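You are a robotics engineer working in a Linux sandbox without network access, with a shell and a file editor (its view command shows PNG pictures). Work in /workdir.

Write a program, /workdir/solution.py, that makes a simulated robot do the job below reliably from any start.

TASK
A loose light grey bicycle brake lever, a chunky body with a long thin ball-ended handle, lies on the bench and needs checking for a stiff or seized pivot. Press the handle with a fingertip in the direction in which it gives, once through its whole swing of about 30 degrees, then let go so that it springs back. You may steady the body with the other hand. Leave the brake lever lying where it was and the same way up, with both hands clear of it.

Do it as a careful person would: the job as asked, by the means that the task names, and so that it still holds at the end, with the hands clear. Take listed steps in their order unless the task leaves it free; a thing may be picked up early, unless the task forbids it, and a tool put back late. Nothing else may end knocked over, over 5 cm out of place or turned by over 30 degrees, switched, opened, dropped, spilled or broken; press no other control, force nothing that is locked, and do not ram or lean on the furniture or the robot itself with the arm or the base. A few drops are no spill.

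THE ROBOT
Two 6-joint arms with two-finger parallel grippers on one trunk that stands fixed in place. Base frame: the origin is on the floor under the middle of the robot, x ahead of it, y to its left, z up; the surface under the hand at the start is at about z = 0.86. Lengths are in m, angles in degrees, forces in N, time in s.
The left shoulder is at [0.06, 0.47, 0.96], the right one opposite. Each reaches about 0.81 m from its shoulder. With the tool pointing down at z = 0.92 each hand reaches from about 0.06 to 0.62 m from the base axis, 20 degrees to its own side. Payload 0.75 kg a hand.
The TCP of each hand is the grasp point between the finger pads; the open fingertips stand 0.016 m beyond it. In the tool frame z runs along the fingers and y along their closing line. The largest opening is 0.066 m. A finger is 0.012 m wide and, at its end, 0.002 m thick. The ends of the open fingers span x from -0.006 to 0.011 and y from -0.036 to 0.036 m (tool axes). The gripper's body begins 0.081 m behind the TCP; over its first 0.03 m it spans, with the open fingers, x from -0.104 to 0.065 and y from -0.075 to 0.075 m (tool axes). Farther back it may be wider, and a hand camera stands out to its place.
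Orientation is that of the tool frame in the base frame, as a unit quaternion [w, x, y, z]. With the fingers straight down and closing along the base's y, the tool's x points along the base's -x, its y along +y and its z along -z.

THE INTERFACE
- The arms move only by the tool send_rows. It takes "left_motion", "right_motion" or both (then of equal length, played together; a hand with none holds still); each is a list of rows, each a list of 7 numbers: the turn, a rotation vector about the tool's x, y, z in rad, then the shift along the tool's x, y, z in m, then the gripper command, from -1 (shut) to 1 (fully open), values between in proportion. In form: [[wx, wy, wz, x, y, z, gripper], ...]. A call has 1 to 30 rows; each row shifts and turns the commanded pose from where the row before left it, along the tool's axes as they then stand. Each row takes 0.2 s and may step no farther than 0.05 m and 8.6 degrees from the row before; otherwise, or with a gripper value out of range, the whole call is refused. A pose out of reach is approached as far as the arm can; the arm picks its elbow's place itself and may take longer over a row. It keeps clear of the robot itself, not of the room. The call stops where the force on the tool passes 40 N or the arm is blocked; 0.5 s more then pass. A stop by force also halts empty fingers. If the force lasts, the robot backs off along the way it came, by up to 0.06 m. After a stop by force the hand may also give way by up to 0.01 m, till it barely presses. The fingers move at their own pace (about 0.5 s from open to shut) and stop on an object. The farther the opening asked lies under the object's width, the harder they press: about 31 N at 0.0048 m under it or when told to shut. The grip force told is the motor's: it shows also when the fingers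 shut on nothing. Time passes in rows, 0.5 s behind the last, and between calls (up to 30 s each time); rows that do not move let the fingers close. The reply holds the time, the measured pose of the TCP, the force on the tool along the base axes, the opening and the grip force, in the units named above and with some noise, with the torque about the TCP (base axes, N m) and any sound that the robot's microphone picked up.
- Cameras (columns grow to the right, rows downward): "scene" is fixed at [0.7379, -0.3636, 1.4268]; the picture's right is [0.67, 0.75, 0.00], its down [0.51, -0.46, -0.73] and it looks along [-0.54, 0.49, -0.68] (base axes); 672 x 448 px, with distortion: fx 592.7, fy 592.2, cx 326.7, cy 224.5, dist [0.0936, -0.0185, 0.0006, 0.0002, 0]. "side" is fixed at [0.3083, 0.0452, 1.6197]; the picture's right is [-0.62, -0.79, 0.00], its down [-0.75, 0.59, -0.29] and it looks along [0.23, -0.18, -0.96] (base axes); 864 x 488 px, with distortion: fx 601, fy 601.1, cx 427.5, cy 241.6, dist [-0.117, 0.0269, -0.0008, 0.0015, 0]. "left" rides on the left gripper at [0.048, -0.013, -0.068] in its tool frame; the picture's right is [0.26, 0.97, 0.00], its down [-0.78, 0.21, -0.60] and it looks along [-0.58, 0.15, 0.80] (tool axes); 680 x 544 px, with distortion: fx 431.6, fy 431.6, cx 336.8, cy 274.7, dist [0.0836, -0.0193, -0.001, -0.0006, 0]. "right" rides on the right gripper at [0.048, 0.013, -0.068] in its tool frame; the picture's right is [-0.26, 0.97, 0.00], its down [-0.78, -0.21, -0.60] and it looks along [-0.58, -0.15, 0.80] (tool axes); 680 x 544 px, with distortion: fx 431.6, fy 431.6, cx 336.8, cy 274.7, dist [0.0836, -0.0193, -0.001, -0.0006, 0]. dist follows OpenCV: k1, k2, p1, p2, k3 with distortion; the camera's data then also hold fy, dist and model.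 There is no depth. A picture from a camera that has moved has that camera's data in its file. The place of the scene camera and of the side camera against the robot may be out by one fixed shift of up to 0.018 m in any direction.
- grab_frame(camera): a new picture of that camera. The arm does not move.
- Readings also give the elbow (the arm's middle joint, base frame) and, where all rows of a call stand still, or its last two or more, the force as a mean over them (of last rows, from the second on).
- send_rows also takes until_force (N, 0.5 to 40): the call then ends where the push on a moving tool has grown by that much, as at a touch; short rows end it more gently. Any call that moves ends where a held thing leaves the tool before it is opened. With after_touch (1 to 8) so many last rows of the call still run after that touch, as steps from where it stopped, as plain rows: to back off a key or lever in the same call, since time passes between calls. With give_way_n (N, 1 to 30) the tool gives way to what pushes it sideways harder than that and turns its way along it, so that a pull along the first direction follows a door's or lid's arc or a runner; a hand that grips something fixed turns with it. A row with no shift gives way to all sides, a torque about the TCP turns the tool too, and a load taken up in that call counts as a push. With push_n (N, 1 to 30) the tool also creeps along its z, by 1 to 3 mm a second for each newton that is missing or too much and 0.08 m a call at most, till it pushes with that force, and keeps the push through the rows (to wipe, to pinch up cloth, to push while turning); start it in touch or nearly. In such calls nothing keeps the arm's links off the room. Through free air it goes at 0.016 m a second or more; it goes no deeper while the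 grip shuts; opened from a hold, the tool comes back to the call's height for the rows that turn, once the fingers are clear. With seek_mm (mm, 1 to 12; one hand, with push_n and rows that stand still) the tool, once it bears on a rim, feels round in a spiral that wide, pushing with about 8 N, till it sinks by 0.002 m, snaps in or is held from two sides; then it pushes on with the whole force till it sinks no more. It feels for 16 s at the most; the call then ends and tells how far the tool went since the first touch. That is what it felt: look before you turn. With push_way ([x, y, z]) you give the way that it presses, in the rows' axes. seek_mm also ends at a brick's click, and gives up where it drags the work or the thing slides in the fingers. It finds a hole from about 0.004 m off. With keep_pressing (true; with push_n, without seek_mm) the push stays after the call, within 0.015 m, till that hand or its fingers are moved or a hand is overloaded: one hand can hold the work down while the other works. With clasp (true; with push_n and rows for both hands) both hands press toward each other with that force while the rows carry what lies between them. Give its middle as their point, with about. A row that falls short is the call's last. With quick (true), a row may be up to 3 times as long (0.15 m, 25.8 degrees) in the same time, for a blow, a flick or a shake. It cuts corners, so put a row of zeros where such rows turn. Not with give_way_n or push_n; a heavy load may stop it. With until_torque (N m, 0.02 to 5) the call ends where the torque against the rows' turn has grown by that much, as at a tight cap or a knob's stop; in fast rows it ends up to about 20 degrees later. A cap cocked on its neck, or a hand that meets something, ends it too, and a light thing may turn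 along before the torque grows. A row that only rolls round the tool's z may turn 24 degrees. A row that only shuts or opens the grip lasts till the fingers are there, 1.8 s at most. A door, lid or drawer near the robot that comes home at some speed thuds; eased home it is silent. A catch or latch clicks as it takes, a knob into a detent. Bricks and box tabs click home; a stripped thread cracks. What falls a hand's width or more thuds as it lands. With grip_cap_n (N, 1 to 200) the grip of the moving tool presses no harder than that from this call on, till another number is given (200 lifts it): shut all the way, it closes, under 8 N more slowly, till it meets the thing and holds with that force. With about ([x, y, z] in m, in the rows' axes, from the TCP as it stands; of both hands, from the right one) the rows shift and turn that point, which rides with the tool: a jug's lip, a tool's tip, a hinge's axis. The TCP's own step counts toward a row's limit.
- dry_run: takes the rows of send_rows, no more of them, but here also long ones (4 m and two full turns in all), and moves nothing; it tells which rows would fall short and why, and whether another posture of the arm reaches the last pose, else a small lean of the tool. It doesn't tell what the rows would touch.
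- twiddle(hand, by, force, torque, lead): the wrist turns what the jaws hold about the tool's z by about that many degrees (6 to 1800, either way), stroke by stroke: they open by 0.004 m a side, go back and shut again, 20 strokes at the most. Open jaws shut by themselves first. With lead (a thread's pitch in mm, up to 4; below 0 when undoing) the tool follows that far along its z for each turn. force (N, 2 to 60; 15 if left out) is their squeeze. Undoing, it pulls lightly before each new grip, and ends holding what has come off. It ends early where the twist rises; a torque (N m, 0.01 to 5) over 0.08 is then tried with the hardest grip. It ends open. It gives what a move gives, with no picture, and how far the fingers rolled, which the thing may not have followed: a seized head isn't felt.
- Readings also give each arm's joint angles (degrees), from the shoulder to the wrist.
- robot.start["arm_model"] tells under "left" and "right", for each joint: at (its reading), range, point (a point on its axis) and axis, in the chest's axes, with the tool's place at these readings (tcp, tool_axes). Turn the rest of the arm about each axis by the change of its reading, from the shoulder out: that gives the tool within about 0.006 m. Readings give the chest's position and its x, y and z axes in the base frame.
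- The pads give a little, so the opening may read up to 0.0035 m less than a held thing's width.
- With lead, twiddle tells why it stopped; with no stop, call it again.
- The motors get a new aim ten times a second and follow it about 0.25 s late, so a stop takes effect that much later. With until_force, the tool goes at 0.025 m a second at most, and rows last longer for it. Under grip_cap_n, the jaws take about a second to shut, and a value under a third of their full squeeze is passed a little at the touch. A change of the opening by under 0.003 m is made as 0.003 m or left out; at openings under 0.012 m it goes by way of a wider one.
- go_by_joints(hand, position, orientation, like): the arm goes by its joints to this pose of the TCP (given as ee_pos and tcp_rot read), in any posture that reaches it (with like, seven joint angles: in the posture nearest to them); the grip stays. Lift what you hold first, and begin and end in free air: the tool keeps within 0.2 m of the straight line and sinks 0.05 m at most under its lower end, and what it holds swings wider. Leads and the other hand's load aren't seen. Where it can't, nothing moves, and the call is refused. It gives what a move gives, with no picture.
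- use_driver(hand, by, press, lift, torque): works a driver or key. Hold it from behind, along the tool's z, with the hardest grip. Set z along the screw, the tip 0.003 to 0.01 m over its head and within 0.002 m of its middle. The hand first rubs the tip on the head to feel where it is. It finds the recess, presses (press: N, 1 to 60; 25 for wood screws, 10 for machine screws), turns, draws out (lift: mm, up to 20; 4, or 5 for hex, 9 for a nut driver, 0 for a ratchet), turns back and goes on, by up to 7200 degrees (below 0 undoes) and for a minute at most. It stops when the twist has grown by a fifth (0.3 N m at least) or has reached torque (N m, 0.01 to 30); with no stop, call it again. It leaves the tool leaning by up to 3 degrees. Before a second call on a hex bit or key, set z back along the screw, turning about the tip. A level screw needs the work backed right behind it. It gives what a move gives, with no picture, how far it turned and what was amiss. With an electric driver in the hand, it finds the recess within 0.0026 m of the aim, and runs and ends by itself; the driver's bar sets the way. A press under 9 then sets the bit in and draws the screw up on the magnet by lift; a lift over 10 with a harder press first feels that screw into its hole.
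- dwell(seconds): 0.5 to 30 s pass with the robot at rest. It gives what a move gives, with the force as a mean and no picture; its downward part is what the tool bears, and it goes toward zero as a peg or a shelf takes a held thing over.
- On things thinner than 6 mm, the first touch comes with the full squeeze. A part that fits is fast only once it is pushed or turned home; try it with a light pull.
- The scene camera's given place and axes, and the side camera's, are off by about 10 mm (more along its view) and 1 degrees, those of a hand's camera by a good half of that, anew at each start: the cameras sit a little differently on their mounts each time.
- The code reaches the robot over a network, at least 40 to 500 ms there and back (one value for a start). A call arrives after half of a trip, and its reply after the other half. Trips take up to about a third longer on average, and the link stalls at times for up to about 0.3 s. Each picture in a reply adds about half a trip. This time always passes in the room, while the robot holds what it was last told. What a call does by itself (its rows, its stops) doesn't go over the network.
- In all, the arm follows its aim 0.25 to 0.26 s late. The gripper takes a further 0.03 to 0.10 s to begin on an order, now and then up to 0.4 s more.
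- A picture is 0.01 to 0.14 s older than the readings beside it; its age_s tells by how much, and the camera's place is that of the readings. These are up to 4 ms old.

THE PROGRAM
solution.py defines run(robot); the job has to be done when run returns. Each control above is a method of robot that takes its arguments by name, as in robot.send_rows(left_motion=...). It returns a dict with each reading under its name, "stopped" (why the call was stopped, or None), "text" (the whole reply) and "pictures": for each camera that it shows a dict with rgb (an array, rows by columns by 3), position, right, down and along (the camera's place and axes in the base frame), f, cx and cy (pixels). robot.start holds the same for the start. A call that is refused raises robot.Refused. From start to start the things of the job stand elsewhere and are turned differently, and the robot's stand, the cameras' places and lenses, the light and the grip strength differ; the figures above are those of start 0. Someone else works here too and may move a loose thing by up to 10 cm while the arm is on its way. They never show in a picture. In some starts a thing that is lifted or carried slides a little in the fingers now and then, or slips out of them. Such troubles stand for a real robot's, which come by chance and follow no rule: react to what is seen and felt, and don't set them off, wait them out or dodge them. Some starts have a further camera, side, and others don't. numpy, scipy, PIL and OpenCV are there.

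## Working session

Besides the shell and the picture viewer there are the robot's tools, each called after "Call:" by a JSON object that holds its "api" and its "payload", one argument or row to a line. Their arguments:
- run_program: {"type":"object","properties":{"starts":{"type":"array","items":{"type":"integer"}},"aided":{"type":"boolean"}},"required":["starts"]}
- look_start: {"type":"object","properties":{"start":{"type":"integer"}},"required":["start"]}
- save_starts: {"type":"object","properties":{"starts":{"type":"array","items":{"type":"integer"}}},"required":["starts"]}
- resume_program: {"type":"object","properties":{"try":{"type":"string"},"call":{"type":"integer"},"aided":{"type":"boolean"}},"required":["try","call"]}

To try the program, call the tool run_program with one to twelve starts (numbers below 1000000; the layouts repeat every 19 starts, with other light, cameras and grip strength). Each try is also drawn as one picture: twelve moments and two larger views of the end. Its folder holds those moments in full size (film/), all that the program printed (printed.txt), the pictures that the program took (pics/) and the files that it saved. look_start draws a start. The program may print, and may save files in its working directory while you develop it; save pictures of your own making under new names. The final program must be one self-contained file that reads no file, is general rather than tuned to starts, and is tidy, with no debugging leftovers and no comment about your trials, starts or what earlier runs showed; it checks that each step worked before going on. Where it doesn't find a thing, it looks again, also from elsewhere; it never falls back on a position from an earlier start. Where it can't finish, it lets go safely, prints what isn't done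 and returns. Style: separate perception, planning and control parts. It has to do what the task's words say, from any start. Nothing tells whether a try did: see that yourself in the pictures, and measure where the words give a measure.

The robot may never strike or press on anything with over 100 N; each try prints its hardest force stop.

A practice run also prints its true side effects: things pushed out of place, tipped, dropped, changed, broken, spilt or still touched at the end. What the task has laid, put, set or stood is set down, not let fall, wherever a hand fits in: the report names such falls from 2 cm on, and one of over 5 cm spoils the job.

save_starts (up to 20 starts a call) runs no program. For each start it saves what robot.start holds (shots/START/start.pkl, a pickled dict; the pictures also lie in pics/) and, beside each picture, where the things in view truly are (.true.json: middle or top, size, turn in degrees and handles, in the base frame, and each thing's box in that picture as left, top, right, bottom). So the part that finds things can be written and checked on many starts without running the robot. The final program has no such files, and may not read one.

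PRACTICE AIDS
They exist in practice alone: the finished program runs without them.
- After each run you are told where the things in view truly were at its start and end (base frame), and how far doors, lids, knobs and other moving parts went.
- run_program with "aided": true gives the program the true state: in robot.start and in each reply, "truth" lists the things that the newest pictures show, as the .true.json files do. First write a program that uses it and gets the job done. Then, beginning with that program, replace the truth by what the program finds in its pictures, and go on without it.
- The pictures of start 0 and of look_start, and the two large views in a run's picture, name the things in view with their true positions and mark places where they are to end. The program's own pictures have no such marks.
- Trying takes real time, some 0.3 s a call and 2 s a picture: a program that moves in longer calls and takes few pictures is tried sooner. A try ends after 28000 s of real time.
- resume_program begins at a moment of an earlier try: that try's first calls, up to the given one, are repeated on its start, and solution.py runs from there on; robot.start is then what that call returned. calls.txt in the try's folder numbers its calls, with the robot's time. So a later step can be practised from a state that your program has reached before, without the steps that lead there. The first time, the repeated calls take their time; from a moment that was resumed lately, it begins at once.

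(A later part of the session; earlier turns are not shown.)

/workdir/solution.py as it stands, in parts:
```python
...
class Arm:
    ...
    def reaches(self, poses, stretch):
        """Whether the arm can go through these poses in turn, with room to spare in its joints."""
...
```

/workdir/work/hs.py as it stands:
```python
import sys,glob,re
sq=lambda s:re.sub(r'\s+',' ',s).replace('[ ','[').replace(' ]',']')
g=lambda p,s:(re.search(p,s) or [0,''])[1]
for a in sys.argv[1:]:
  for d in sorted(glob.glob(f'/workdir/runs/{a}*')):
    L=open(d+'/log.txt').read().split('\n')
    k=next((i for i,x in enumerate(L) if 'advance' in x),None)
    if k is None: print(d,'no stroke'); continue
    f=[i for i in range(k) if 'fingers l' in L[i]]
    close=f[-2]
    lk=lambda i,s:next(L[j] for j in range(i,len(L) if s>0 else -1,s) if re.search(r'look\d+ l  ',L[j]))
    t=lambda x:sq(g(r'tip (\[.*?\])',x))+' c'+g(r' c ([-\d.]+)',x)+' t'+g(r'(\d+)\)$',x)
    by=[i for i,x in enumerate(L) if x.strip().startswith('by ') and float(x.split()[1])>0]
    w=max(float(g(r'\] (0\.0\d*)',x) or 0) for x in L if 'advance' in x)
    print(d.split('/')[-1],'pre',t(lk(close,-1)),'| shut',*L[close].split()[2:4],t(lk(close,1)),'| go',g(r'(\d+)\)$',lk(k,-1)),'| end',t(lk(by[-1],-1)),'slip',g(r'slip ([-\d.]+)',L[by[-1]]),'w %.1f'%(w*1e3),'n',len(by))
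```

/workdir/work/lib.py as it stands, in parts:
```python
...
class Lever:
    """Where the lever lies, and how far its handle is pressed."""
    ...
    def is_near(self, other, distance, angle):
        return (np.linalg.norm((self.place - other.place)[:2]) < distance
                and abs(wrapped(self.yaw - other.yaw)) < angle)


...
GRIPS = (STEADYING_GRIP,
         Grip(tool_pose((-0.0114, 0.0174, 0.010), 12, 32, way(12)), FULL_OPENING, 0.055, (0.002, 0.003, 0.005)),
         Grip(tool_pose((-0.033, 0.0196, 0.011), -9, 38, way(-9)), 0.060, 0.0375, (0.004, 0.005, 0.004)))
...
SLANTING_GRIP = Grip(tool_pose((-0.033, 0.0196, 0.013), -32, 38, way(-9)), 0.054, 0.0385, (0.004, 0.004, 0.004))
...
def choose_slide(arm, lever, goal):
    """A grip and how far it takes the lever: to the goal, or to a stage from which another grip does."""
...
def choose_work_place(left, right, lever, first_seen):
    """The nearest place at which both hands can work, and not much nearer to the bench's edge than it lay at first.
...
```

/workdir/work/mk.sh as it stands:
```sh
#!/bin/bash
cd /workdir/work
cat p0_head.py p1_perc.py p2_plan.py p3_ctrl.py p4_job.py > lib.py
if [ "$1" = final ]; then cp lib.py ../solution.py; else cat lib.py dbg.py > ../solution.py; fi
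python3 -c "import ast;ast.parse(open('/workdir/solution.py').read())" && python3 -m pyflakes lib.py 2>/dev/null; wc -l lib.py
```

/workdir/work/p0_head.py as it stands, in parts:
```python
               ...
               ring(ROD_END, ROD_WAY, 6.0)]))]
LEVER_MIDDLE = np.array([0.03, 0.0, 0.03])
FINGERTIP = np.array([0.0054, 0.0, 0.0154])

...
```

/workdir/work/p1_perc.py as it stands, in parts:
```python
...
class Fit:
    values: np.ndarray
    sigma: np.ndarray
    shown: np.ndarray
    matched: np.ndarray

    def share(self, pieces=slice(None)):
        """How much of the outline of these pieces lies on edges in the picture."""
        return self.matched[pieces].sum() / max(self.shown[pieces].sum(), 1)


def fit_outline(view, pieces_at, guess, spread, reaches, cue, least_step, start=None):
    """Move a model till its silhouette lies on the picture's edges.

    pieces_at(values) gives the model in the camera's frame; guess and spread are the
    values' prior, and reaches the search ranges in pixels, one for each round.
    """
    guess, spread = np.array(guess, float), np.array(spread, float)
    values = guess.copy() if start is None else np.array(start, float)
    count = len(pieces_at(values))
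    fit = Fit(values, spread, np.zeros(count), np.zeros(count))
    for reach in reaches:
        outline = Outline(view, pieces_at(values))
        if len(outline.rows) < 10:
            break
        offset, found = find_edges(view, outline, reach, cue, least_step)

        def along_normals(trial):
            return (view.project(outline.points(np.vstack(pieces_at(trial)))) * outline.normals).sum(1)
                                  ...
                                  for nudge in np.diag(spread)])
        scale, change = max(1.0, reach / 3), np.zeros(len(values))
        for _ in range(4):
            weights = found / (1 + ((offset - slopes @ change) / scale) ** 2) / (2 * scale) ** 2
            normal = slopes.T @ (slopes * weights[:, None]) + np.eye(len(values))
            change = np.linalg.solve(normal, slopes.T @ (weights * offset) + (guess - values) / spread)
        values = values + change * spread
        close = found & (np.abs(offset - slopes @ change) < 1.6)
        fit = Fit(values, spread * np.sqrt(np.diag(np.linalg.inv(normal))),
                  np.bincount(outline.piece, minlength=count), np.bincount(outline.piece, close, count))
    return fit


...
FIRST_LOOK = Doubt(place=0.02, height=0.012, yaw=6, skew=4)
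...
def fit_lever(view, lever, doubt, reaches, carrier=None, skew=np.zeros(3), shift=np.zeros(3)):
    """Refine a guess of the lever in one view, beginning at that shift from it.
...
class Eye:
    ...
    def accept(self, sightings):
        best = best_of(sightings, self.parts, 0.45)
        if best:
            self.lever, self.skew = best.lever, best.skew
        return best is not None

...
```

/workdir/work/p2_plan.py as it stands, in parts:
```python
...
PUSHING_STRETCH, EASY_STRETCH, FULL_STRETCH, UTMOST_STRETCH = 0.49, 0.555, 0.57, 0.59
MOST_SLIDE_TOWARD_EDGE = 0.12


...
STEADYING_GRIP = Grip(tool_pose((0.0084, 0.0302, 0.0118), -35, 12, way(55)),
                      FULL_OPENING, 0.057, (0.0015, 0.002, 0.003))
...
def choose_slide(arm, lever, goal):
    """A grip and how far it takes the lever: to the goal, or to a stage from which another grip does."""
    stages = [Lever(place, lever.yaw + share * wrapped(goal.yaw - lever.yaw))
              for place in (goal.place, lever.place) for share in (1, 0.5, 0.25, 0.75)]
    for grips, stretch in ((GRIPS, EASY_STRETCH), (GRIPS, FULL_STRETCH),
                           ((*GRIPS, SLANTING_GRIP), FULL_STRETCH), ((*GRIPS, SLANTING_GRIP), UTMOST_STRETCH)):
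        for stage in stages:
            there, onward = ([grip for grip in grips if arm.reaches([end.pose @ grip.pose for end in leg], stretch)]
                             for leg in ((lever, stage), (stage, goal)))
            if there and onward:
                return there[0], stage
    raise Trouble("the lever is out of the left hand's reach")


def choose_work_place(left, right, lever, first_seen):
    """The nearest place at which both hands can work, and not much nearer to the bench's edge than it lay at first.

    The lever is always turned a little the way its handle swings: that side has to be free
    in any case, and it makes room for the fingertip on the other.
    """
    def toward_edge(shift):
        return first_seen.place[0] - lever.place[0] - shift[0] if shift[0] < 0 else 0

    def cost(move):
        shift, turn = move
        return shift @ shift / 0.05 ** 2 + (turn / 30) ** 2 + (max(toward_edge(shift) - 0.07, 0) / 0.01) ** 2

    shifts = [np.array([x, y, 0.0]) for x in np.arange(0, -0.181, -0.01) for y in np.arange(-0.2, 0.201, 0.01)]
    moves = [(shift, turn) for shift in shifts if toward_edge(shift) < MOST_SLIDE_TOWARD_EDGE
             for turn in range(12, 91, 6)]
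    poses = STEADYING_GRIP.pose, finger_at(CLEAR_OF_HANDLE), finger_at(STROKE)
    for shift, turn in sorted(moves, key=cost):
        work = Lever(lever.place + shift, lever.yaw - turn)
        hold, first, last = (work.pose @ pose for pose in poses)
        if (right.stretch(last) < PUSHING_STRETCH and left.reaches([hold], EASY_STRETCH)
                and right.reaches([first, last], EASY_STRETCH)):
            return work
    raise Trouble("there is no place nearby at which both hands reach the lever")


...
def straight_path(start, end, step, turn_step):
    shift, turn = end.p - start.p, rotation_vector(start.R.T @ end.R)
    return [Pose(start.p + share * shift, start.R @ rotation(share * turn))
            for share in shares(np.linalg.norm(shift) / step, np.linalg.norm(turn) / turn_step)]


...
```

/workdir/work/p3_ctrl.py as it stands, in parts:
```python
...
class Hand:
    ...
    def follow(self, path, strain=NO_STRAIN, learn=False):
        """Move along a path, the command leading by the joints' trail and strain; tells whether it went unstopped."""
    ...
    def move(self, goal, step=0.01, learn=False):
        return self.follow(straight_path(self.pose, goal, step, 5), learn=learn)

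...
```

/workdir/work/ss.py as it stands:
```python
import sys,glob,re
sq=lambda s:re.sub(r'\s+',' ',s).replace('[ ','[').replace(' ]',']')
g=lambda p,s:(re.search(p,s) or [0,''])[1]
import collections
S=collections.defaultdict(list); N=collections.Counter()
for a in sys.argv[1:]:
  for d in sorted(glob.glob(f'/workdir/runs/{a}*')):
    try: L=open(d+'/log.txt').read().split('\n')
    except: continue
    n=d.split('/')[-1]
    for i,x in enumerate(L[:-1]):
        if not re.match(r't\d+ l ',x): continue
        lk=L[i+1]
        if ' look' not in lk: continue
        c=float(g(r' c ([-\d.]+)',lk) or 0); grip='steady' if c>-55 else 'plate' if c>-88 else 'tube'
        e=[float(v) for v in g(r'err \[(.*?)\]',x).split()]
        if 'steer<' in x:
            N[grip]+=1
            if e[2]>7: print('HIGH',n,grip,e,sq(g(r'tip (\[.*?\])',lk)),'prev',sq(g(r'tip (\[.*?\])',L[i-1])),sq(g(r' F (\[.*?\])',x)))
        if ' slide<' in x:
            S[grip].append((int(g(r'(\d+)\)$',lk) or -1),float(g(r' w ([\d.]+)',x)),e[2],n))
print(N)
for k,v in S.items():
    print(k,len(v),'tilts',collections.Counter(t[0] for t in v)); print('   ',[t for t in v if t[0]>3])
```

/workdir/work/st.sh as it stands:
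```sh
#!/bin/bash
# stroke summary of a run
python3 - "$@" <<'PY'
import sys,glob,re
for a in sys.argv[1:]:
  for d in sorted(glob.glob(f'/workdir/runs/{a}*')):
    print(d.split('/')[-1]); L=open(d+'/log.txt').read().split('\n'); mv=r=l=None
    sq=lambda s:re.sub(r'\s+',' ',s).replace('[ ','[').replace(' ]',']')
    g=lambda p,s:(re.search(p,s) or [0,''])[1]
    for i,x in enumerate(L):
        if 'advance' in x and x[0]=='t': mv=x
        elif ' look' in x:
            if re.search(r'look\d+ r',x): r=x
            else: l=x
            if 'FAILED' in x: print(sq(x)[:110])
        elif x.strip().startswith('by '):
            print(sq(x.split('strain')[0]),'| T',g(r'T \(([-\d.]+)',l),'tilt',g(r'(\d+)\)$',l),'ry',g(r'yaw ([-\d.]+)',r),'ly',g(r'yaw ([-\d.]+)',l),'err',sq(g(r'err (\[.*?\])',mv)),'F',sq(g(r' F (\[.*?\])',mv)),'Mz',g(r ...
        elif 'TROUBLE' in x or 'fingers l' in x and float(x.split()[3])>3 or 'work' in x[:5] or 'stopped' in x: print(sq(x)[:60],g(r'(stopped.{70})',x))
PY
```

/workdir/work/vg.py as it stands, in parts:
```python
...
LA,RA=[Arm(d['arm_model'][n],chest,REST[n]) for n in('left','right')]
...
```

```bash
cd /workdir/work && python3 ss.py 025; python3 hs.py 025; ./st.sh 025 | cut -c1-150 | awk '/^025/{print; next} /^by/{l[n++]=$0; if(1)print substr($0,1,200); next} {print}' | grep -v "^fingers" | sed -e 's/ spot \[[^]]*\]//' | cut -c1-135
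```

```text
Counter({'steady': 40, 'tube': 8, 'plate': 4})
steady 15 tilts Counter({0: 7, 1: 4, 2: 3, 4: 1})
    [(4, 58.2, 6.9, '025_start42')]
tube 4 tilts Counter({0: 4})
    []
plate 2 tilts Counter({1: 1, 0: 1})
    []
025_start34 pre [10. 28. 9.4] c-35.7 t0 | shut 56.5 26.1 [9.2 28.9 9.1] c-35.6 t0 | go 2 | end [10.2 30.7 8.5] c-31.5 t2 slip 3.4 w 59.8 n 7
025_start42 pre [10.1 30.4 10.8] c-34.9 t0 | shut 56.0 32.0 [9.4 28.8 11.1] c-37.1 t1 | go 1 | end [9.4 28.1 10.9] c-32.9 t4 slip 1.1 w 57.9 n 7
025_start43 pre [8.1 30.5 10.] c-34.6 t0 | shut 56.6 22.5 [9.2 29. 9.8] c-36.4 t0 | go 1 | end [11.6 32.1 9.3] c-29.2 t2 slip 5.7 w 61.4 n 7
025_start45 pre [8.5 29.6 10.1] c-35.6 t0 | shut 56.8 21.4 [8.8 28.7 10.2] c-36.5 t0 | go 1 | end [11. 30.9 8.3] c-30.7 t1 slip 4.0 w 60.2 n 8
025_start47 pre [7.7 30.7 10.6] c-34.4 t0 | shut 56.0 32.2 [9.8 28.9 10.] c-36.8 t1 | go 2 | end [10.5 29.2 9.4] c-32.8 t2 slip 1.5 w 58.2 n 8
025_start49 pre [8.2 30.9 13.1] c-35.1 t0 | shut 56.3 23.6 [9.2 28.8 12.6] c-38.4 t0 | go 0 | end [12.1 31.4 10.9] c-29.6 t1 slip 5.4 w 60.5 n 9
025_start50 pre [6.4 30.1 9.4] c-34.4 t0 | shut 56.1 14.6 [9.7 28.9 9.4] c-35.9 t0 | go 0 | end [12.6 31.3 9.1] c-31.2 t0 slip 3.8 w 60.1 n 8
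025_start54 pre [8.9 31.8 10.5] c-32.6 t0 | shut 56.4 32.4 [8.7 29. 10.4] c-37.6 t2 | go 2 | end [8.2 28.8 10.] c-33.6 t0 slip 1.0 w 57.8 n 8
025_start34
work [-30. -30. 0.] -48.0 
 fingers l 56.5 26.1  
 fingers l 57.0 8.8  
 by 15.2 gap 2.3 swing 4.8 slip -1.0  | T 1.9 tilt 0 ry -47.7 ly -50.5 err [3.5 -2.3 0.4] F [22. 15. -3.] Mz -0.42 w 0.0573  
 by 11.3 gap 1.4 swing 10.7 slip -0.3  | T 8.7 tilt 0 ry -56.1 ly -52.0 err [3.4 -1.7 1.] F [22. 14. -3.] Mz -0.61 w 0.0574  
 by 10.4 gap 0.9 swing 16.8 slip 0.6  | T 14.5 tilt 1 ry -63.8 ly -53.7 err [2.8 -2.2 1.4] F [22. 15. -4.] Mz -0.85 w 0.0581  
 by 9.9 gap 0.7 swing 18.9 slip 2.2  | T 18.4 tilt 1 ry -70.1 ly -56.0 err [5.1 -3.2 1.8] F [22. 12. -4.] Mz -1.0 w 0.059  
 by 9.7 gap 0.7 swing 25.4 slip 2.4  | T 23.6 tilt 2 ry -77.1 ly -57.0 err [4. -2.8 1.] F [18. 7. -3.] Mz -1.19 w 0.0597  
 by 9.7 gap 0.8 swing 32.0 slip 3.1  | T 29.3 tilt 2 ry -84.1 ly -58.4 err [5.1 -3.3 0.3] F [23. 10. -2.] Mz -1.39 w 0.0598 thud 
 by 3.8 gap 0.8 swing 32.3 slip 3.4  | T 30.0 tilt 2 ry -85.7 ly -59.4 err [3.7 -2.7 -0.4] F [21. 4. -5.] Mz -1.64 w 0.0598  
 fingers l 56.2 26.8  
 fingers l 56.5 8.9  
025_start42
work [-10. 0. 0.] -18.0 
 fingers l 56.0 32.0  
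 fingers l 56.0 14.0  
 by 15.8 gap 2.1 swing 7.2 slip -2.7  | T 4.9 tilt 2 ry -20.3 ly -16.4 err [-0.1 0.7 0.9] F [22. 15. -4.] Mz -0.6 w 0.0563  
 by 11.1 gap 1.4 swing 12.5 slip -1.3  | T 10.2 tilt 3 ry -28.1 ly -18.8 err [0.9 -0.5 2.8] F [22. 13. -3.] Mz -0.71 w 0.0566  
 by 10.4 gap 0.9 swing 18.1 slip -0.2  | T 16.1 tilt 4 ry -36.0 ly -21.1 err [-0.9 0.5 2.] F [22. 13. -4.] Mz -0.97 w 0.057  
 by 9.9 gap 0.6 swing 23.1 slip -0.2  | T 21.6 tilt 4 ry -42.3 ly -22.2 err [2. -0.4 1.9] F [24. 14. -5.] Mz -1.19 w 0.057  
 by 9.6 gap 0.6 swing 25.5 slip 0.9  | T 25.4 tilt 4 ry -48.0 ly -24.2 err [4.1 -0.3 3.] F [25. 14. -5.] Mz -1.31 w 0.0579  
 by 9.5 gap 0.5 swing 29.3 slip 1.0  | T 30.0 tilt 4 ry -53.8 ly -25.7 err [3.5 -2.5 1.2] F [27. 13. -5.] Mz -1.63 w 0.0579 thud 
 by 3.5 gap 0.5 swing 29.3 slip 1.1  | T 30.0 tilt 4 ry -54.8 ly -26.6 err [2.4 -1. 1.7] F [28. 14. -5.] Mz -1.77 w 0.0579  
 fingers l 58.2 33.3  
 fingers l 58.2 13.7  
025_start43
work [-60. -50. 0.] -48.0 
 fingers l 56.6 22.5  
 fingers l 57.0 9.2  
 by 15.5 gap 2.4 swing 4.1 slip -0.5  | T 2.8 tilt 0 ry -52.4 ly -50.2 err [5.2 -5. 0.4] F [22. 12. -2.] Mz -0.43 w 0.0573  
 by 11.4 gap 1.7 swing 10.1 slip -0.1  | T 9.2 tilt 0 ry -60.3 ly -51.6 err [3.2 -2.8 1.4] F [21. 12. -2.] Mz -0.62 w 0.0573  
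 by 10.7 gap 1.0 swing 15.4 slip 1.0  | T 14.6 tilt 1 ry -67.8 ly -53.6 err [3.3 -1.5 2.3] F [21. 12. -4.] Mz -0.82 w 0.0582  
 by 10.0 gap 0.7 swing 19.8 slip 2.3  | T 19.6 tilt 1 ry -75.0 ly -55.8 err [2.4 -2.4 2.7] F [22. 12. -4.] Mz -1.04 w 0.0589  
 by 9.7 gap 0.6 swing 23.8 slip 3.4  | T 23.8 tilt 1 ry -81.0 ly -57.4 err [5.9 -4.4 0.5] F [21. 6. -2.] Mz -1.13 w 0.0598  
 by 9.6 gap 0.5 swing 29.9 slip 3.8  | T 30.0 tilt 1 ry -88.6 ly -58.6 err [4. -2.6 0.2] F [23. 8. -2.] Mz -1.36 w 0.0602 thud 
 by 3.5 gap 0.8 swing 30.2 slip 5.7  | T 30.0 tilt 2 ry -91.4 ly -61.3 err [0.2 0.4 1.6] F [18. 5. -1.] Mz -1.62 w 0.0614  
 fingers l 56.6 22.4  
 fingers l 57.0 9.5  
025_start45
work [-20. 0. 0.] -24.0 
 fingers l 56.8 21.4  
 fingers l 57.0 9.2  
 by 16.2 gap 1.5 swing 5.5 slip -0.4  | T 3.7 tilt 0 ry -30.7 ly -28.1 err [0.2 0.3 3.8] F [20. 17. -5.] Mz -0.44 w 0.0572  
 by 10.5 gap 0.9 swing 12.0 slip -0.3  | T 10.5 tilt 0 ry -38.3 ly -29.2 err [2.6 -0.3 4.4] F [18. 16. -4.] Mz -0.73 w 0.0574  
 by 9.9 gap 0.0 swing 16.9 slip 0.7  | T 15.3 tilt 1 ry -44.8 ly -31.1 err [2.1 -1.5 1.1] F [19. 16. -5.] Mz -0.94 w 0.058  
 by 9.0 gap -0.3 swing 19.2 slip 2.2  | T 18.9 tilt 1 ry -50.2 ly -33.2 err [3.3 -2.1 1.6] F [16. 10. -6.] Mz -1.14 w 0.0591  
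 by 9.0 gap -0.3 swing 23.8 slip 2.4  | T 24.2 tilt 1 ry -56.0 ly -33.9 err [5.3 -0.9 1.8] F [21. 15. -4.] Mz -1.26 w 0.0589  
 by 9.0 gap -0.8 swing 28.8 slip 2.3  | T 29.2 tilt 1 ry -61.9 ly -34.8 err [4.3 -1.4 1.] F [23. 12. -4.] Mz -1.47 w 0.0589 thud 
 by 3.0 gap -0.7 swing 29.8 slip 2.2  | T 30.0 tilt 1 ry -63.3 ly -35.5 err [2. -0.8 1.1] F [24. 14. -4.] Mz -1.6 w 0.0591  
 by 3.0 gap -0.7 swing 29.5 slip 4.0  | T 29.8 tilt 1 ry -64.8 ly -37.5 err [0.7 -0.6 1.3] F [21. 12. -2.] Mz -1.57 w 0.0602  
 fingers l 56.6 21.9  
 fingers l 56.8 9.1  
025_start47
work [-70. -40. 0.] -48.0 
 fingers l 56.0 32.2  
 fingers l 56.2 13.8  
 by 15.9 gap 1.6 swing 5.6 slip -1.9  | T 4.0 tilt 1 ry -53.7 ly -54.0 err [3.8 -4.3 -1.7] F [23. 15. -4.] Mz -0.53 w 0.056  
 by 10.6 gap 0.9 swing 11.4 slip -0.8  | T 10.0 tilt 1 ry -61.7 ly -56.1 err [2.9 -2.8 -1.] F [23. 13. -6.] Mz -0.69 w 0.0564  
 by 9.9 gap 0.3 swing 15.9 slip -0.4  | T 15.4 tilt 1 ry -68.5 ly -57.4 err [2.7 -1.9 0.5] F [22. 12. -5.] Mz -0.91 w 0.0568  
 by 9.3 gap -0.0 swing 20.2 slip 0.7  | T 20.1 tilt 1 ry -74.8 ly -59.2 err [2.5 -2.2 1.6] F [18. 8. -6.] Mz -1.05 w 0.0576  
 by 9.0 gap -0.2 swing 24.5 slip 0.7  | T 25.0 tilt 0 ry -80.5 ly -59.8 err [5. -2.8 2.4] F [23. 12. -4.] Mz -1.22 w 0.0576  
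 by 9.0 gap -0.3 swing 28.8 slip 1.5  | T 29.4 tilt 1 ry -86.2 ly -61.2 err [3.6 -2.5 2.5] F [24. 12. -2.] Mz -1.36 w 0.0582 thu
 by 3.0 gap -0.3 swing 29.2 slip 1.6  | T 30.0 tilt 1 ry -87.2 ly -61.8 err [3. -2. 2.6] F [23. 7. -2.] Mz -1.47 w 0.0582  
 by 3.0 gap -0.4 swing 29.4 slip 1.5  | T 30.0 tilt 2 ry -87.5 ly -62.0 err [4.4 -2. -1.5] F [13. -8. 9.] Mz -1.57 w 0.0582  
 fingers l 56.0 31.8  
 fingers l 56.4 14.3  
025_start49
work [-70. 10. 0.] -24.0 
 fingers l 37.5 29.8  
 fingers l 56.3 23.6  
 fingers l 56.5 9.9  
 by 15.4 gap 1.2 swing 5.3 slip -1.4  | T 3.5 tilt 2 ry -31.3 ly -24.6 err [1.5 -0.4 0.7] F [23. 13. -4.] Mz -0.46 w 0.0565  
 by 10.2 gap 0.5 swing 10.3 slip -0.1  | T 8.9 tilt 2 ry -38.8 ly -26.7 err [1.3 -0.7 1.3] F [24. 11. -3.] Mz -0.66 w 0.0573  
 by 9.5 gap 0.4 swing 15.9 slip 0.4  | T 14.6 tilt 1 ry -46.0 ly -28.0 err [2.6 -0.9 2.2] F [23. 10. -2.] Mz -0.89 w 0.0575  
 by 9.4 gap 0.2 swing 19.2 slip 1.8  | T 18.4 tilt 1 ry -51.8 ly -30.2 err [3.3 -1.4 2.5] F [24. 9. -3.] Mz -1.07 w 0.0583  
 by 9.2 gap -0.1 swing 22.3 slip 3.1  | T 22.9 tilt 1 ry -58.4 ly -32.2 err [1.8 -2. 0.6] F [25. 9. -3.] Mz -1.25 w 0.059  
 by 9.0 gap -0.2 swing 25.8 slip 4.3  | T 26.8 tilt 1 ry -64.4 ly -34.3 err [2.5 -2.2 1.5] F [24. 9. -4.] Mz -1.43 w 0.06  
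 by 8.3 gap -0.3 swing 29.1 slip 4.3  | T 30.0 tilt 1 ry -69.4 ly -36.0 err [4.3 -2.9 0.9] F [27. 6. -4.] Mz -1.82 w 0.0597 thud 
 by 3.0 gap -0.4 swing 29.3 slip 4.7  | T 30.0 tilt 1 ry -70.4 ly -37.0 err [1.7 -1.9 0.7] F [29. 10. -2.] Mz -1.97 w 0.06  
 by 3.0 gap -0.4 swing 29.3 slip 5.4  | T 30.0 tilt 1 ry -71.4 ly -38.1 err [2.3 -1.7 0.6] F [29. 8. -1.] Mz -2.05 w 0.0605  
t87 r let_go<press_handle err [0.8 -3.1 -0.1] 0.7 play [0. - stopped in row 7 (left hand): the held thing left the tool; the commanded 
 fingers l 37.5 30.0  
025_start50
work [-70. 0. 0.] -48.0 
 fingers l 56.1 25.4  
 fingers l 56.1 14.6  
 fingers l 56.4 8.2  
 by 15.1 gap 0.8 swing 4.4 slip -0.6  | T 2.8 tilt 0 ry -53.3 ly -50.5 err [6. -1.8 8.8] F [21. 14. -2.] Mz -0.39 w 0.0567  
 by 9.8 gap 0.4 swing 10.5 slip -0.2  | T 8.8 tilt 1 ry -60.4 ly -51.6 err [3.9 -0.6 6.6] F [23. 14. -2.] Mz -0.6 w 0.0567  
 by 9.4 gap -0.1 swing 15.3 slip 0.4  | T 13.9 tilt 1 ry -67.1 ly -53.0 err [3.5 -2.3 2.] F [22. 12. -1.] Mz -0.77 w 0.0573  
 by 9.0 gap -0.5 swing 18.6 slip 1.4  | T 18.5 tilt 0 ry -73.7 ly -55.0 err [2.3 -3.1 1.6] F [23. 13. -2.] Mz -1.19 w 0.058  
 by 9.0 gap -0.6 swing 22.9 slip 1.6  | T 23.3 tilt 0 ry -79.1 ly -55.7 err [6.2 -3.6 0.8] F [21. 7. -2.] Mz -1.26 w 0.058  
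 by 9.0 gap -0.8 swing 26.9 slip 3.1  | T 27.0 tilt 0 ry -85.3 ly -57.7 err [3.2 -2. 0.] F [16. 2. -4.] Mz -1.24 w 0.0592  
 by 6.1 gap -0.9 swing 30.1 slip 3.9  | T 30.0 tilt 0 ry -89.6 ly -58.9 err [1.7 -2.2 -0.1] F [23. 8. -1.] Mz -1.3 w 0.0601 thud
 by 3.0 gap -1.0 swing 30.2 slip 3.8  | T 30.0 tilt 0 ry -90.4 ly -59.7 err [3.2 -2.3 0.1] F [22. 6. -2.] Mz -1.54 w 0.0601  
 fingers l 55.8 25.2  
025_start54
work [-80. 70. 0.] -36.0 
 fingers l 37.3 32.8  
 fingers l 56.4 32.4  
 fingers l 56.6 14.1  
 by 16.3 gap 1.3 swing 5.8 slip -3.2  | T 3.9 tilt 2 ry -41.3 ly -37.7 err [0.5 -1.3 -3.7] F [24. 15. -4.] Mz -0.56 w 0.0566  
 by 10.3 gap 1.0 swing 11.9 slip -1.9  | T 9.4 tilt 0 ry -48.4 ly -39.7 err [1.2 -0.9 -0.9] F [24. 15. -5.] Mz -0.77 w 0.057  
 by 10.0 gap 0.2 swing 16.6 slip -0.8  | T 14.9 tilt 0 ry -55.4 ly -41.5 err [2.3 -2.9 1.5] F [22. 13. -7.] Mz -0.94 w 0.0572  
 by 9.2 gap -0.3 swing 20.2 slip 0.9  | T 19.0 tilt 0 ry -62.1 ly -44.1 err [2.8 -1.1 2.] F [19. 9. -6.] Mz -1.0 w 0.0578  
 by 9.0 gap -0.6 swing 24.2 slip 0.9  | T 24.0 tilt 0 ry -67.9 ly -44.9 err [4.9 -1.7 2.5] F [25. 13. -5.] Mz -1.21 w 0.0578  
 by 9.0 gap -0.8 swing 28.8 slip 0.9  | T 29.5 tilt 0 ry -74.1 ly -45.7 err [4.1 -2.4 2.7] F [24. 10. -4.] Mz -1.44 w 0.0578 thu
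 by 3.0 gap -1.0 swing 29.1 slip 0.9  | T 30.0 tilt 0 ry -74.7 ly -46.0 err [4.1 -1.8 1.7] F [22. 6. -5.] Mz -1.51 w 0.0578  
 by 3.0 gap -1.1 swing 29.5 slip 1.0  | T 30.0 tilt 0 ry -75.8 ly -47.1 err [2.9 -1.4 1.5] F [27. 10. -2.] Mz -1.76 w 0.0578  
 fingers l 56.5 32.1  
 fingers l 56.6 13.9  
 fingers l 37.6 32.7  
```

```bash
cd /workdir/work && grep -n -A12 "advance<press" ../runs/025_start49/log.txt | tail -14 | sed -e 's/play \[[^]]*\] //' -e 's/  */ /g' | cut -c1-420; grep -h "left the tool" ../runs/02[1-5]*/log.txt | wc -l
```

```text
65- by 3.0 gap -0.4 swing 29.3 slip 4.7 spot [ 6.9 17. -0.5] strain [1.6 0.8 0.3 0. 0.9 0.2]
66:t73 r advance<press<press_handle err [ 2.3 -1.7 0.6] 0.6 wd 0.355 F [29. 8. -1.] w 48.5 oF [-5. -6. 7.] [-0.02, -0.26, -2.05] 0.0605 
67- look30 r x1 [392.2 -22.3 868.9] yaw -71.4 sw 0.0 skew [ 0.1 -2.9] q 0.00 0.86 n191 mq 0.95 tip [ 88.9 -71. 35.2] c 63.4 T (30.0, [0.392, -0.003, 0.883], -129.0, 1)
68- look31 l x1 [380.9 -20. 862.7] yaw -38.1 sw 29.3 skew [ 2.1 -1. ] q 0.76 0.62 n301 mq 0.97 tip [12.1 31.4 10.9] c -29.6 T (30.0, [0.392, -0.003, 0.883], -129.0, 1)
69- by 3.0 gap -0.4 swing 29.3 slip 5.4 spot [ 7.7 17. -1. ] strain [ 1.8 1. 0.1 -0.1 1.2 0.9]
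70-t74 r let_go<press_handle err [-1.2 0.2 -0.1] 0.4 wd 0.356 F [-1. -9. 3.] w 48.0 
71-t76 r let_go<press_handle err [-0.1 -0.4 -0.5] 0.4 wd 0.360 F [-0. -6. 2.] w 47.8 
72-t77 r let_go<press_handle err [-0.2 -0.9 -0.4] 0.8 wd 0.380 F [-4. -5. -0.] w 47.5 
73-t78 r let_go<press_handle err [-2. -0.1 0.7] 0.7 wd 0.397 F [-7. -4. 1.] w 47.0 
74-t80 r let_go<press_handle err [-2.1 0.1 0.1] 0.6 wd 0.421 F [-9. -3. -0.] w 46.7 
75-t82 r let_go<press_handle err [-0.6 0.9 1.8] 0.6 wd 0.448 F [-11. -4. 0.] w 46.5 
76-t83 r let_go<press_handle err [-0.5 0.2 3.5] 0.8 wd 0.473 F [-13. -5. 1.] w 46.5 
77-t85 r let_go<press_handle err [ 0.2 -0.9 1.8] 0.7 wd 0.504 F [-18. -8. -1.] w 46.0 
78-t87 r let_go<press_handle err [ 0.8 -3.1 -0.1] 0.7 wd 0.553 F [-3. -3. -0.] w 46.0 stopped in row 7 (left hand): the held thing left the tool; the commanded pose is now the measured one ['stopped in row 7 (left hand): the held thing left the tool; the commanded pose is now the measured one']
3
```

```bash
cd /workdir/work && cat > t4.py <<'E'
import time
from lib import *
from vg import LA as L,RA as R
np.set_printoptions(precision=0,suppress=True,linewidth=200)
def chain(a,b):
    o=[]
    for _ in range(5):
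        g,st=choose_slide(L,a,b); o.append(((*GRIPS,SLANTING_GRIP).index(g),round(st.yaw))); a=st
        if st.is_near(b,.001,.1): break
    return o
for c in [(.48,.05),(.38,.05)]:
  for yaw in range(-180,180,20):
    lv=Lever(np.array([c[0]+.004,c[1]-.021,.86]),yaw); t=time.time()
    try:
        w=choose_work_place(L,R,lv,lv); print(c,yaw,(w.place-lv.place)[:2]*1e3,w.yaw,end=' ')
        print(chain(lv,w),chain(w,lv),'%.1fs'%(time.time()-t))
    except Trouble as e: print(c,yaw,e,'%.1fs'%(time.time()-t))
E
python3 t4.py
```

```text
(0.48, 0.05) -180 there is no place nearby at which both hands reach the lever 0.3s
(0.48, 0.05) -160 there is no place nearby at which both hands reach the lever 0.3s
(0.48, 0.05) -140 there is no place nearby at which both hands reach the lever 0.3s
(0.48, 0.05) -120 there is no place nearby at which both hands reach the lever 0.3s
(0.48, 0.05) -100 there is no place nearby at which both hands reach the lever 0.3s
(0.48, 0.05) -80 there is no place nearby at which both hands reach the lever 0.3s
(0.48, 0.05) -60 there is no place nearby at which both hands reach the lever 0.7s
(0.48, 0.05) -40 there is no place nearby at which both hands reach the lever 2.3s
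(0.48, 0.05) -20 [-40.  10.] -38 [(1, -38)] [(1, -20)] 0.1s
(0.48, 0.05) 0 [-40.  10.] -36 [(1, -36)] [(1, 0)] 0.2s
(0.48, 0.05) 20 [-60. -20.] -28 [(2, -28)] [(2, 20)] 0.3s
(0.48, 0.05) 40 [-50.   0.] -32 [(3, 4), (0, -32)] [(0, 4), (3, 40)] 0.6s
(0.48, 0.05) 60 [-70. -30.] -24 [(0, -24)] [(0, 60)] 0.7s
(0.48, 0.05) 80 [-110.  -70.] -10 (0.48, 0.05) 80 the lever is out of the left hand's reach 0.7s
(0.48, 0.05) 100 there is no place nearby at which both hands reach the lever 0.3s
(0.48, 0.05) 120 there is no place nearby at which both hands reach the lever 0.3s
(0.48, 0.05) 140 there is no place nearby at which both hands reach the lever 0.3s
(0.48, 0.05) 160 there is no place nearby at which both hands reach the lever 0.3s
(0.38, 0.05) -180 there is no place nearby at which both hands reach the lever 0.3s
(0.38, 0.05) -160 there is no place nearby at which both hands reach the lever 0.3s
(0.38, 0.05) -140 there is no place nearby at which both hands reach the lever 0.3s
(0.38, 0.05) -120 there is no place nearby at which both hands reach the lever 0.3s
(0.38, 0.05) -100 there is no place nearby at which both hands reach the lever 0.3s
(0.38, 0.05) -80 there is no place nearby at which both hands reach the lever 0.6s
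(0.38, 0.05) -60 there is no place nearby at which both hands reach the lever 2.8s
(0.38, 0.05) -40 there is no place nearby at which both hands reach the lever 6.6s
(0.38, 0.05) -20 [0. 0.] -32 [(0, -32)] [(0, -20)] 0.0s
(0.38, 0.05) 0 [-10. -10.] -18 [(0, -18)] [(0, 0)] 0.1s
(0.38, 0.05) 20 [-20. -10.] -16 [(0, -16)] [(0, 20)] 0.3s
(0.38, 0.05) 40 [-30. -10.] -14 [(0, -14)] [(0, 40)] 0.5s
(0.38, 0.05) 60 [-40. -10.] -12 [(0, -12)] [(0, 60)] 0.7s
(0.38, 0.05) 80 [-50. -50.] -4 [(0, -4)] [(0, 80)] 0.7s
(0.38, 0.05) 100 [ -80. -100.] 10 [(0, 10)] [(0, 100)] 0.6s
(0.38, 0.05) 120 there is no place nearby at which both hands reach the lever 0.3s
(0.38, 0.05) 140 there is no place nearby at which both hands reach the lever 0.3s
(0.38, 0.05) 160 there is no place nearby at which both hands reach the lever 0.3s
```

```bash
cd /workdir/work && python3 - <<'E'
def sub(f,a,b):
    s=open(f).read(); assert s.count(a)==1,(f,a,s.count(a)); open(f,'w').write(s.replace(a,b))
s=open('p2_plan.py').read()
i=s.index('def choose_work_place'); j=s.index('    poses = STEADYING_GRIP.pose')
s=s[:i]+'''def choose_work_place(left, right, lever, first_seen):
    """The nearest place at which both hands can work, keeping away from the bench's front edge.

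    By preference the lever is turned a little the way its handle swings: that side has to be
    free in any case, and it makes room for the fingertip on the other.
    """
    def toward_edge(shift):
        return first_seen.place[0] - lever.place[0] - shift[0] if shift[0] < 0 else 0

    def cost(move):
        shift, turn = move
        return (shift @ shift / 0.05 ** 2 + (max(toward_edge(shift) - EASY_SLIDE, 0) / 0.01) ** 2
                + (turn / 30) ** 2 + 10 * (turn < LEAST_TURN))

    shifts = [np.array([x, y, 0.0]) for x in np.arange(0, -0.181, -0.01) for y in np.arange(-0.2, 0.201, 0.01)]
    moves = [(shift, turn) for shift in shifts if toward_edge(shift) < UTMOST_SLIDE for turn in range(-90, 121, 6)]
'''+s[j:]
s=s.replace('MOST_SLIDE_TOWARD_EDGE = 0.12\n','''# How far the lever is slid toward the robot from where it lay, and how far it is turned.
EASY_SLIDE, UTMOST_SLIDE, LEAST_TURN = 0.07, 0.12, 12
''')
open('p2_plan.py','w').write(s)
E
./mk.sh final; python3 t4.py | cut -c1-100; python3 tplan.py | head -20
python3 - <<'E'
import ast,re,collections
s=open('/workdir/solution.py').read(); t=ast.parse(s)
names=collections.Counter(re.findall(r'[A-Za-z_]\w*',s))
defs=set()
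for n in ast.walk(t):
    if isinstance(n,(ast.FunctionDef,ast.ClassDef)): defs.add(n.name)
    if isinstance(n,ast.Name) and isinstance(n.ctx,ast.Store): defs.add(n.id)
    if isinstance(n,ast.Attribute) and isinstance(n.ctx,ast.Store): defs.add(n.attr)
    if isinstance(n,ast.alias): defs.add(n.asname or n.name)
    if isinstance(n,ast.arg): defs.add(n.arg)
print('once:',[d for d in defs if names[d]<2]); print('long:',[(i+1,len(l)) for i,l in enumerate(s.split('\n')) if len(l)>115])
E
```

```text
1125 lib.py
(0.48, 0.05) -180 there is no place nearby at which both hands reach the lever 0.6s
(0.48, 0.05) -160 there is no place nearby at which both hands reach the lever 1.3s
(0.48, 0.05) -140 [-40.  30.] -50 (0.48, 0.05) -140 the lever is out of the left hand's reach 1.1s
(0.48, 0.05) -120 [-40.  20.] -48 (0.48, 0.05) -120 the lever is out of the left hand's reach 0.9s
(0.48, 0.05) -100 [-30.  30.] -46 (0.48, 0.05) -100 the lever is out of the left hand's reach 0.9s
(0.48, 0.05) -80 [-40.  30.] -50 (0.48, 0.05) -80 the lever is out of the left hand's reach 0.7s
(0.48, 0.05) -60 [-40.  20.] -48 (0.48, 0.05) -60 the lever is out of the left hand's reach 0.8s
(0.48, 0.05) -40 [-30.  20.] -40 [(1, -40)] [(1, -40)] 1.4s
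(0.48, 0.05) -20 [-40.  10.] -38 [(1, -38)] [(1, -20)] 0.1s
(0.48, 0.05) 0 [-40.  10.] -36 [(1, -36)] [(1, 0)] 0.2s
(0.48, 0.05) 20 [-60. -20.] -28 [(2, -28)] [(2, 20)] 0.3s
(0.48, 0.05) 40 [-50.   0.] -32 [(3, 4), (0, -32)] [(0, 4), (3, 40)] 0.6s
(0.48, 0.05) 60 [-70. -30.] -24 [(0, -24)] [(0, 60)] 0.7s
(0.48, 0.05) 80 [-60. -20.] -28 (0.48, 0.05) 80 the lever is out of the left hand's reach 0.8s
(0.48, 0.05) 100 [-90. -30.] -20 (0.48, 0.05) 100 the lever is out of the left hand's reach 1.0s
(0.48, 0.05) 120 there is no place nearby at which both hands reach the lever 0.8s
(0.48, 0.05) 140 there is no place nearby at which both hands reach the lever 0.6s
(0.48, 0.05) 160 there is no place nearby at which both hands reach the lever 0.6s
(0.38, 0.05) -180 there is no place nearby at which both hands reach the lever 0.9s
(0.38, 0.05) -160 there is no place nearby at which both hands reach the lever 2.9s
(0.38, 0.05) -140 [  0. -20.] -50 (0.38, 0.05) -140 the lever is out of the left hand's reach 2.8s
(0.38, 0.05) -120 [0. 0.] -48 (0.38, 0.05) -120 the lever is out of the left hand's reach 3.0s
(0.38, 0.05) -100 [0. 0.] -46 (0.38, 0.05) -100 the lever is out of the left hand's reach 2.7s
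(0.38, 0.05) -80 [  0. -20.] -50 [(0, -50)] [(0, -80)] 1.4s
(0.38, 0.05) -60 [0. 0.] -48 [(0, -48)] [(0, -60)] 2.0s
(0.38, 0.05) -40 [0. 0.] -40 [(0, -40)] [(0, -40)] 4.7s
(0.38, 0.05) -20 [0. 0.] -32 [(0, -32)] [(0, -20)] 0.1s
(0.38, 0.05) 0 [-10. -10.] -18 [(0, -18)] [(0, 0)] 0.1s
(0.38, 0.05) 20 [-20. -10.] -16 [(0, -16)] [(0, 20)] 0.3s
(0.38, 0.05) 40 [-30. -10.] -14 [(0, -14)] [(0, 40)] 0.5s
(0.38, 0.05) 60 [-40. -10.] -12 [(0, -12)] [(0, 60)] 0.7s
(0.38, 0.05) 80 [-50. -50.] -4 [(0, -4)] [(0, 80)] 0.7s
(0.38, 0.05) 100 [-60. -50.] -2 [(0, -2)] [(0, 100)] 0.9s
(0.38, 0.05) 120 [-70. -50.] 0 [(0, 0)] [(0, 120)] 1.1s
(0.38, 0.05) 140 there is no place nearby at which both hands reach the lever 0.9s
(0.38, 0.05) 160 there is no place nearby at which both hands reach the lever 0.7s
(0.48, 0) -4 [-60.  30.] -28 [(2, -28, 514)] [(2, -4, 514)] 0.1s
(0.48, 0) 4 [-50.  40.] -32 [(2, -32, 532)] [(2, 4, 532)] 0.2s
(0.38, 0.05) -4 [-20. -10.] -16 [(0, -16, 502)] [(0, -4, 502)] 0.1s
(0.38, 0.05) 4 [  0. -10.] -20 [(0, -20, 515)] [(0, 4, 515)] 0.2s
(0.48, 0.05) -4 [-30.  20.] -40 [(1, -40, 537)] [(1, -4, 537)] 0.2s
(0.48, 0.05) 4 [-50.   0.] -32 [(1, -32, 552)] [(1, 4, 552)] 0.3s
(0.38, 0) -4 [0. 0.] -16 [(0, -16, 544)] [(0, -4, 544)] 0.1s
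(0.38, 0) 4 [  0. -10.] -14 [(0, -14, 552)] [(0, 4, 552)] 0.1s
(0.53, 0.15) -4 [-70. -50.] -46 [(0, -46, 548)] [(0, -4, 548)] 0.2s
(0.53, 0.15) 4 [-60. -40.] -50 [(0, -50, 554)] [(0, 4, 554)] 0.2s
(0.38, 0.1) -4 [-20. -20.] -22 [(0, -22, 474)] [(0, -4, 474)] 0.1s
(0.38, 0.1) 4 [-10. -10.] -26 [(0, -26, 475)] [(0, 4, 475)] 0.2s
(0.53, 0.1) -4 [-70.   0.] -46 [(1, -46, 528)] [(1, -4, 528)] 0.2s
(0.53, 0.1) 4 [-60.  10.] -50 [(1, -23, 542), (0, -50, 554)] [(0, 4, 554), (1, 4, 542)] 0.3s
(0.43, 0.05) -4 [-20.   0.] -28 [(0, -28, 533)] [(0, -4, 533)] 0.2s
(0.43, 0.05) 4 [-20. -20.] -26 [(0, -26, 544)] [(0, 4, 544)] 0.3s
(0.48, 0.15) -4 [-30. -40.] -46 [(0, -46, 535)] [(0, -4, 535)] 0.3s
(0.48, 0.15) 4 [-20. -30.] -50 [(0, -50, 540)] [(0, 4, 540)] 0.3s
(0.53, 0) -4 [-80.  70.] -40 [(2, -22, 541), (0, -40, 554)] [(0, -4, 554), (2, -4, 541)] 0.2s
(0.53, 0) 4 [-80.  80.] -44 [(2, -20, 557), (0, -44, 551)] [(0, 4, 551), (2, 4, 557)] 0.4s
once: ['sigma', '__matmul__', 'LEVER_MIDDLE', 'run']
long: [(541, 117), (659, 116), (816, 118), (876, 117)]
```

```bash
cd /workdir/work && python3 - <<'E'
def sub(f,a,b):
    s=open(f).read(); assert s.count(a)==1,(f,a,s.count(a)); open(f,'w').write(s.replace(a,b))
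sub('p0_head.py','LEVER_MIDDLE = np.array([0.03, 0.0, 0.03])\n','')
sub('p1_perc.py','    sigma: np.ndarray\n','')
sub('p1_perc.py','fit = Fit(values, spread, np.zeros(count), np.zeros(count))','fit = Fit(values, np.zeros(count), np.zeros(count))')
sub('p1_perc.py','''        fit = Fit(values, spread * np.sqrt(np.diag(np.linalg.inv(normal))),
                  np.bincount(outline.piece, minlength=count), np.bincount(outline.piece, close, count))''','''        fit = Fit(values, np.bincount(outline.piece, minlength=count), np.bincount(outline.piece, close, count))''')
E
./mk.sh final; awk 'length>115{print FILENAME": "FNR": "$0}' p*.py; cp ../solution.py bak/final1.py; python3 -c "print([(n,n%19) for n in (1101,2345,3417,4522,5638,6750,7861,8977,10094,11209,12321,13436)])"
```

```text
1122 lib.py
p1_perc.py: 324:         return self.accept([fit_lever(view, guess, FIRST_LOOK, self.REACHES, carrier) for guess in guesses if guess])
p2_plan.py: 94:             there, onward = ([grip for grip in grips if arm.reaches([end.pose @ grip.pose for end in leg], stretch)]
p3_ctrl.py: 91:         """Move along a path, the command leading by the joints' trail and strain; tells whether it went unstopped."""
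p3_ctrl.py: 151:         return self.follow(straight_path(start, turn, 0.01, 5) + straight_path(turn, end, 0.01, 5)) or self.move(end)
[(1101, 18), (2345, 8), (3417, 16), (4522, 0), (5638, 14), (6750, 5), (7861, 14), (8977, 9), (10094, 5), (11209, 18), (12321, 9), (13436, 3)]
```

```bash
cd /workdir/work && python3 - <<'E'
def sub(f,a,b):
    s=open(f).read(); assert s.count(a)==1,(f,a,s.count(a)); open(f,'w').write(s.replace(a,b))
sub('p1_perc.py','''        return self.accept([fit_lever(view, guess, FIRST_LOOK, self.REACHES, carrier) for guess in guesses if guess])
''','''        return self.accept([fit_lever(view, guess, FIRST_LOOK, self.REACHES, carrier)
                            for guess in guesses if guess])
''')
sub('p2_plan.py','''    stages = [Lever(place, lever.yaw + share''','''    def reaching(grips, stretch, *levers):
        return [grip for grip in grips if arm.reaches([each.pose @ grip.pose for each in levers], stretch)]

    stages = [Lever(place, lever.yaw + share''')
sub('p2_plan.py','''            there, onward = ([grip for grip in grips if arm.reaches([end.pose @ grip.pose for end in leg], stretch)]
                             for leg in ((lever, stage), (stage, goal)))
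            if there and onward:
                return there[0], stage
''','''            usable = reaching(grips, stretch, lever, stage)
            if usable and reaching(grips, stretch, stage, goal):
                return usable[0], stage
''')
sub('p3_ctrl.py','''"""Move along a path, the command leading by the joints' trail and strain; tells whether it went unstopped."""''','''"""Move along a path, leading the joints by their trail and strain; tells whether it went unstopped."""''')
sub('p3_ctrl.py','''        return self.follow(straight_path(start, turn, 0.01, 5) + straight_path(turn, end, 0.01, 5)) or self.move(end)
''','''        path = straight_path(start, turn, 0.01, 5) + straight_path(turn, end, 0.01, 5)
        return self.follow(path) or self.move(end)
''')
E
./mk.sh final; cp ../solution.py bak/final1.py; python3 tplan.py | head -4; python3 -c "print([19*(60+7*k)+k for k in range(19)])"
```

```text
1126 lib.py
(0.48, 0) -4 [-60.  30.] -28 [(2, -28, 514)] [(2, -4, 514)] 0.1s
(0.48, 0) 4 [-50.  40.] -32 [(2, -32, 532)] [(2, 4, 532)] 0.2s
(0.38, 0.05) -4 [-20. -10.] -16 [(0, -16, 502)] [(0, -4, 502)] 0.1s
(0.38, 0.05) 4 [  0. -10.] -20 [(0, -20, 515)] [(0, 4, 515)] 0.1s
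[1140, 1274, 1408, 1542, 1676, 1810, 1944, 2078, 2212, 2346, 2480, 2614, 2748, 2882, 3016, 3150, 3284, 3418, 3552]
```

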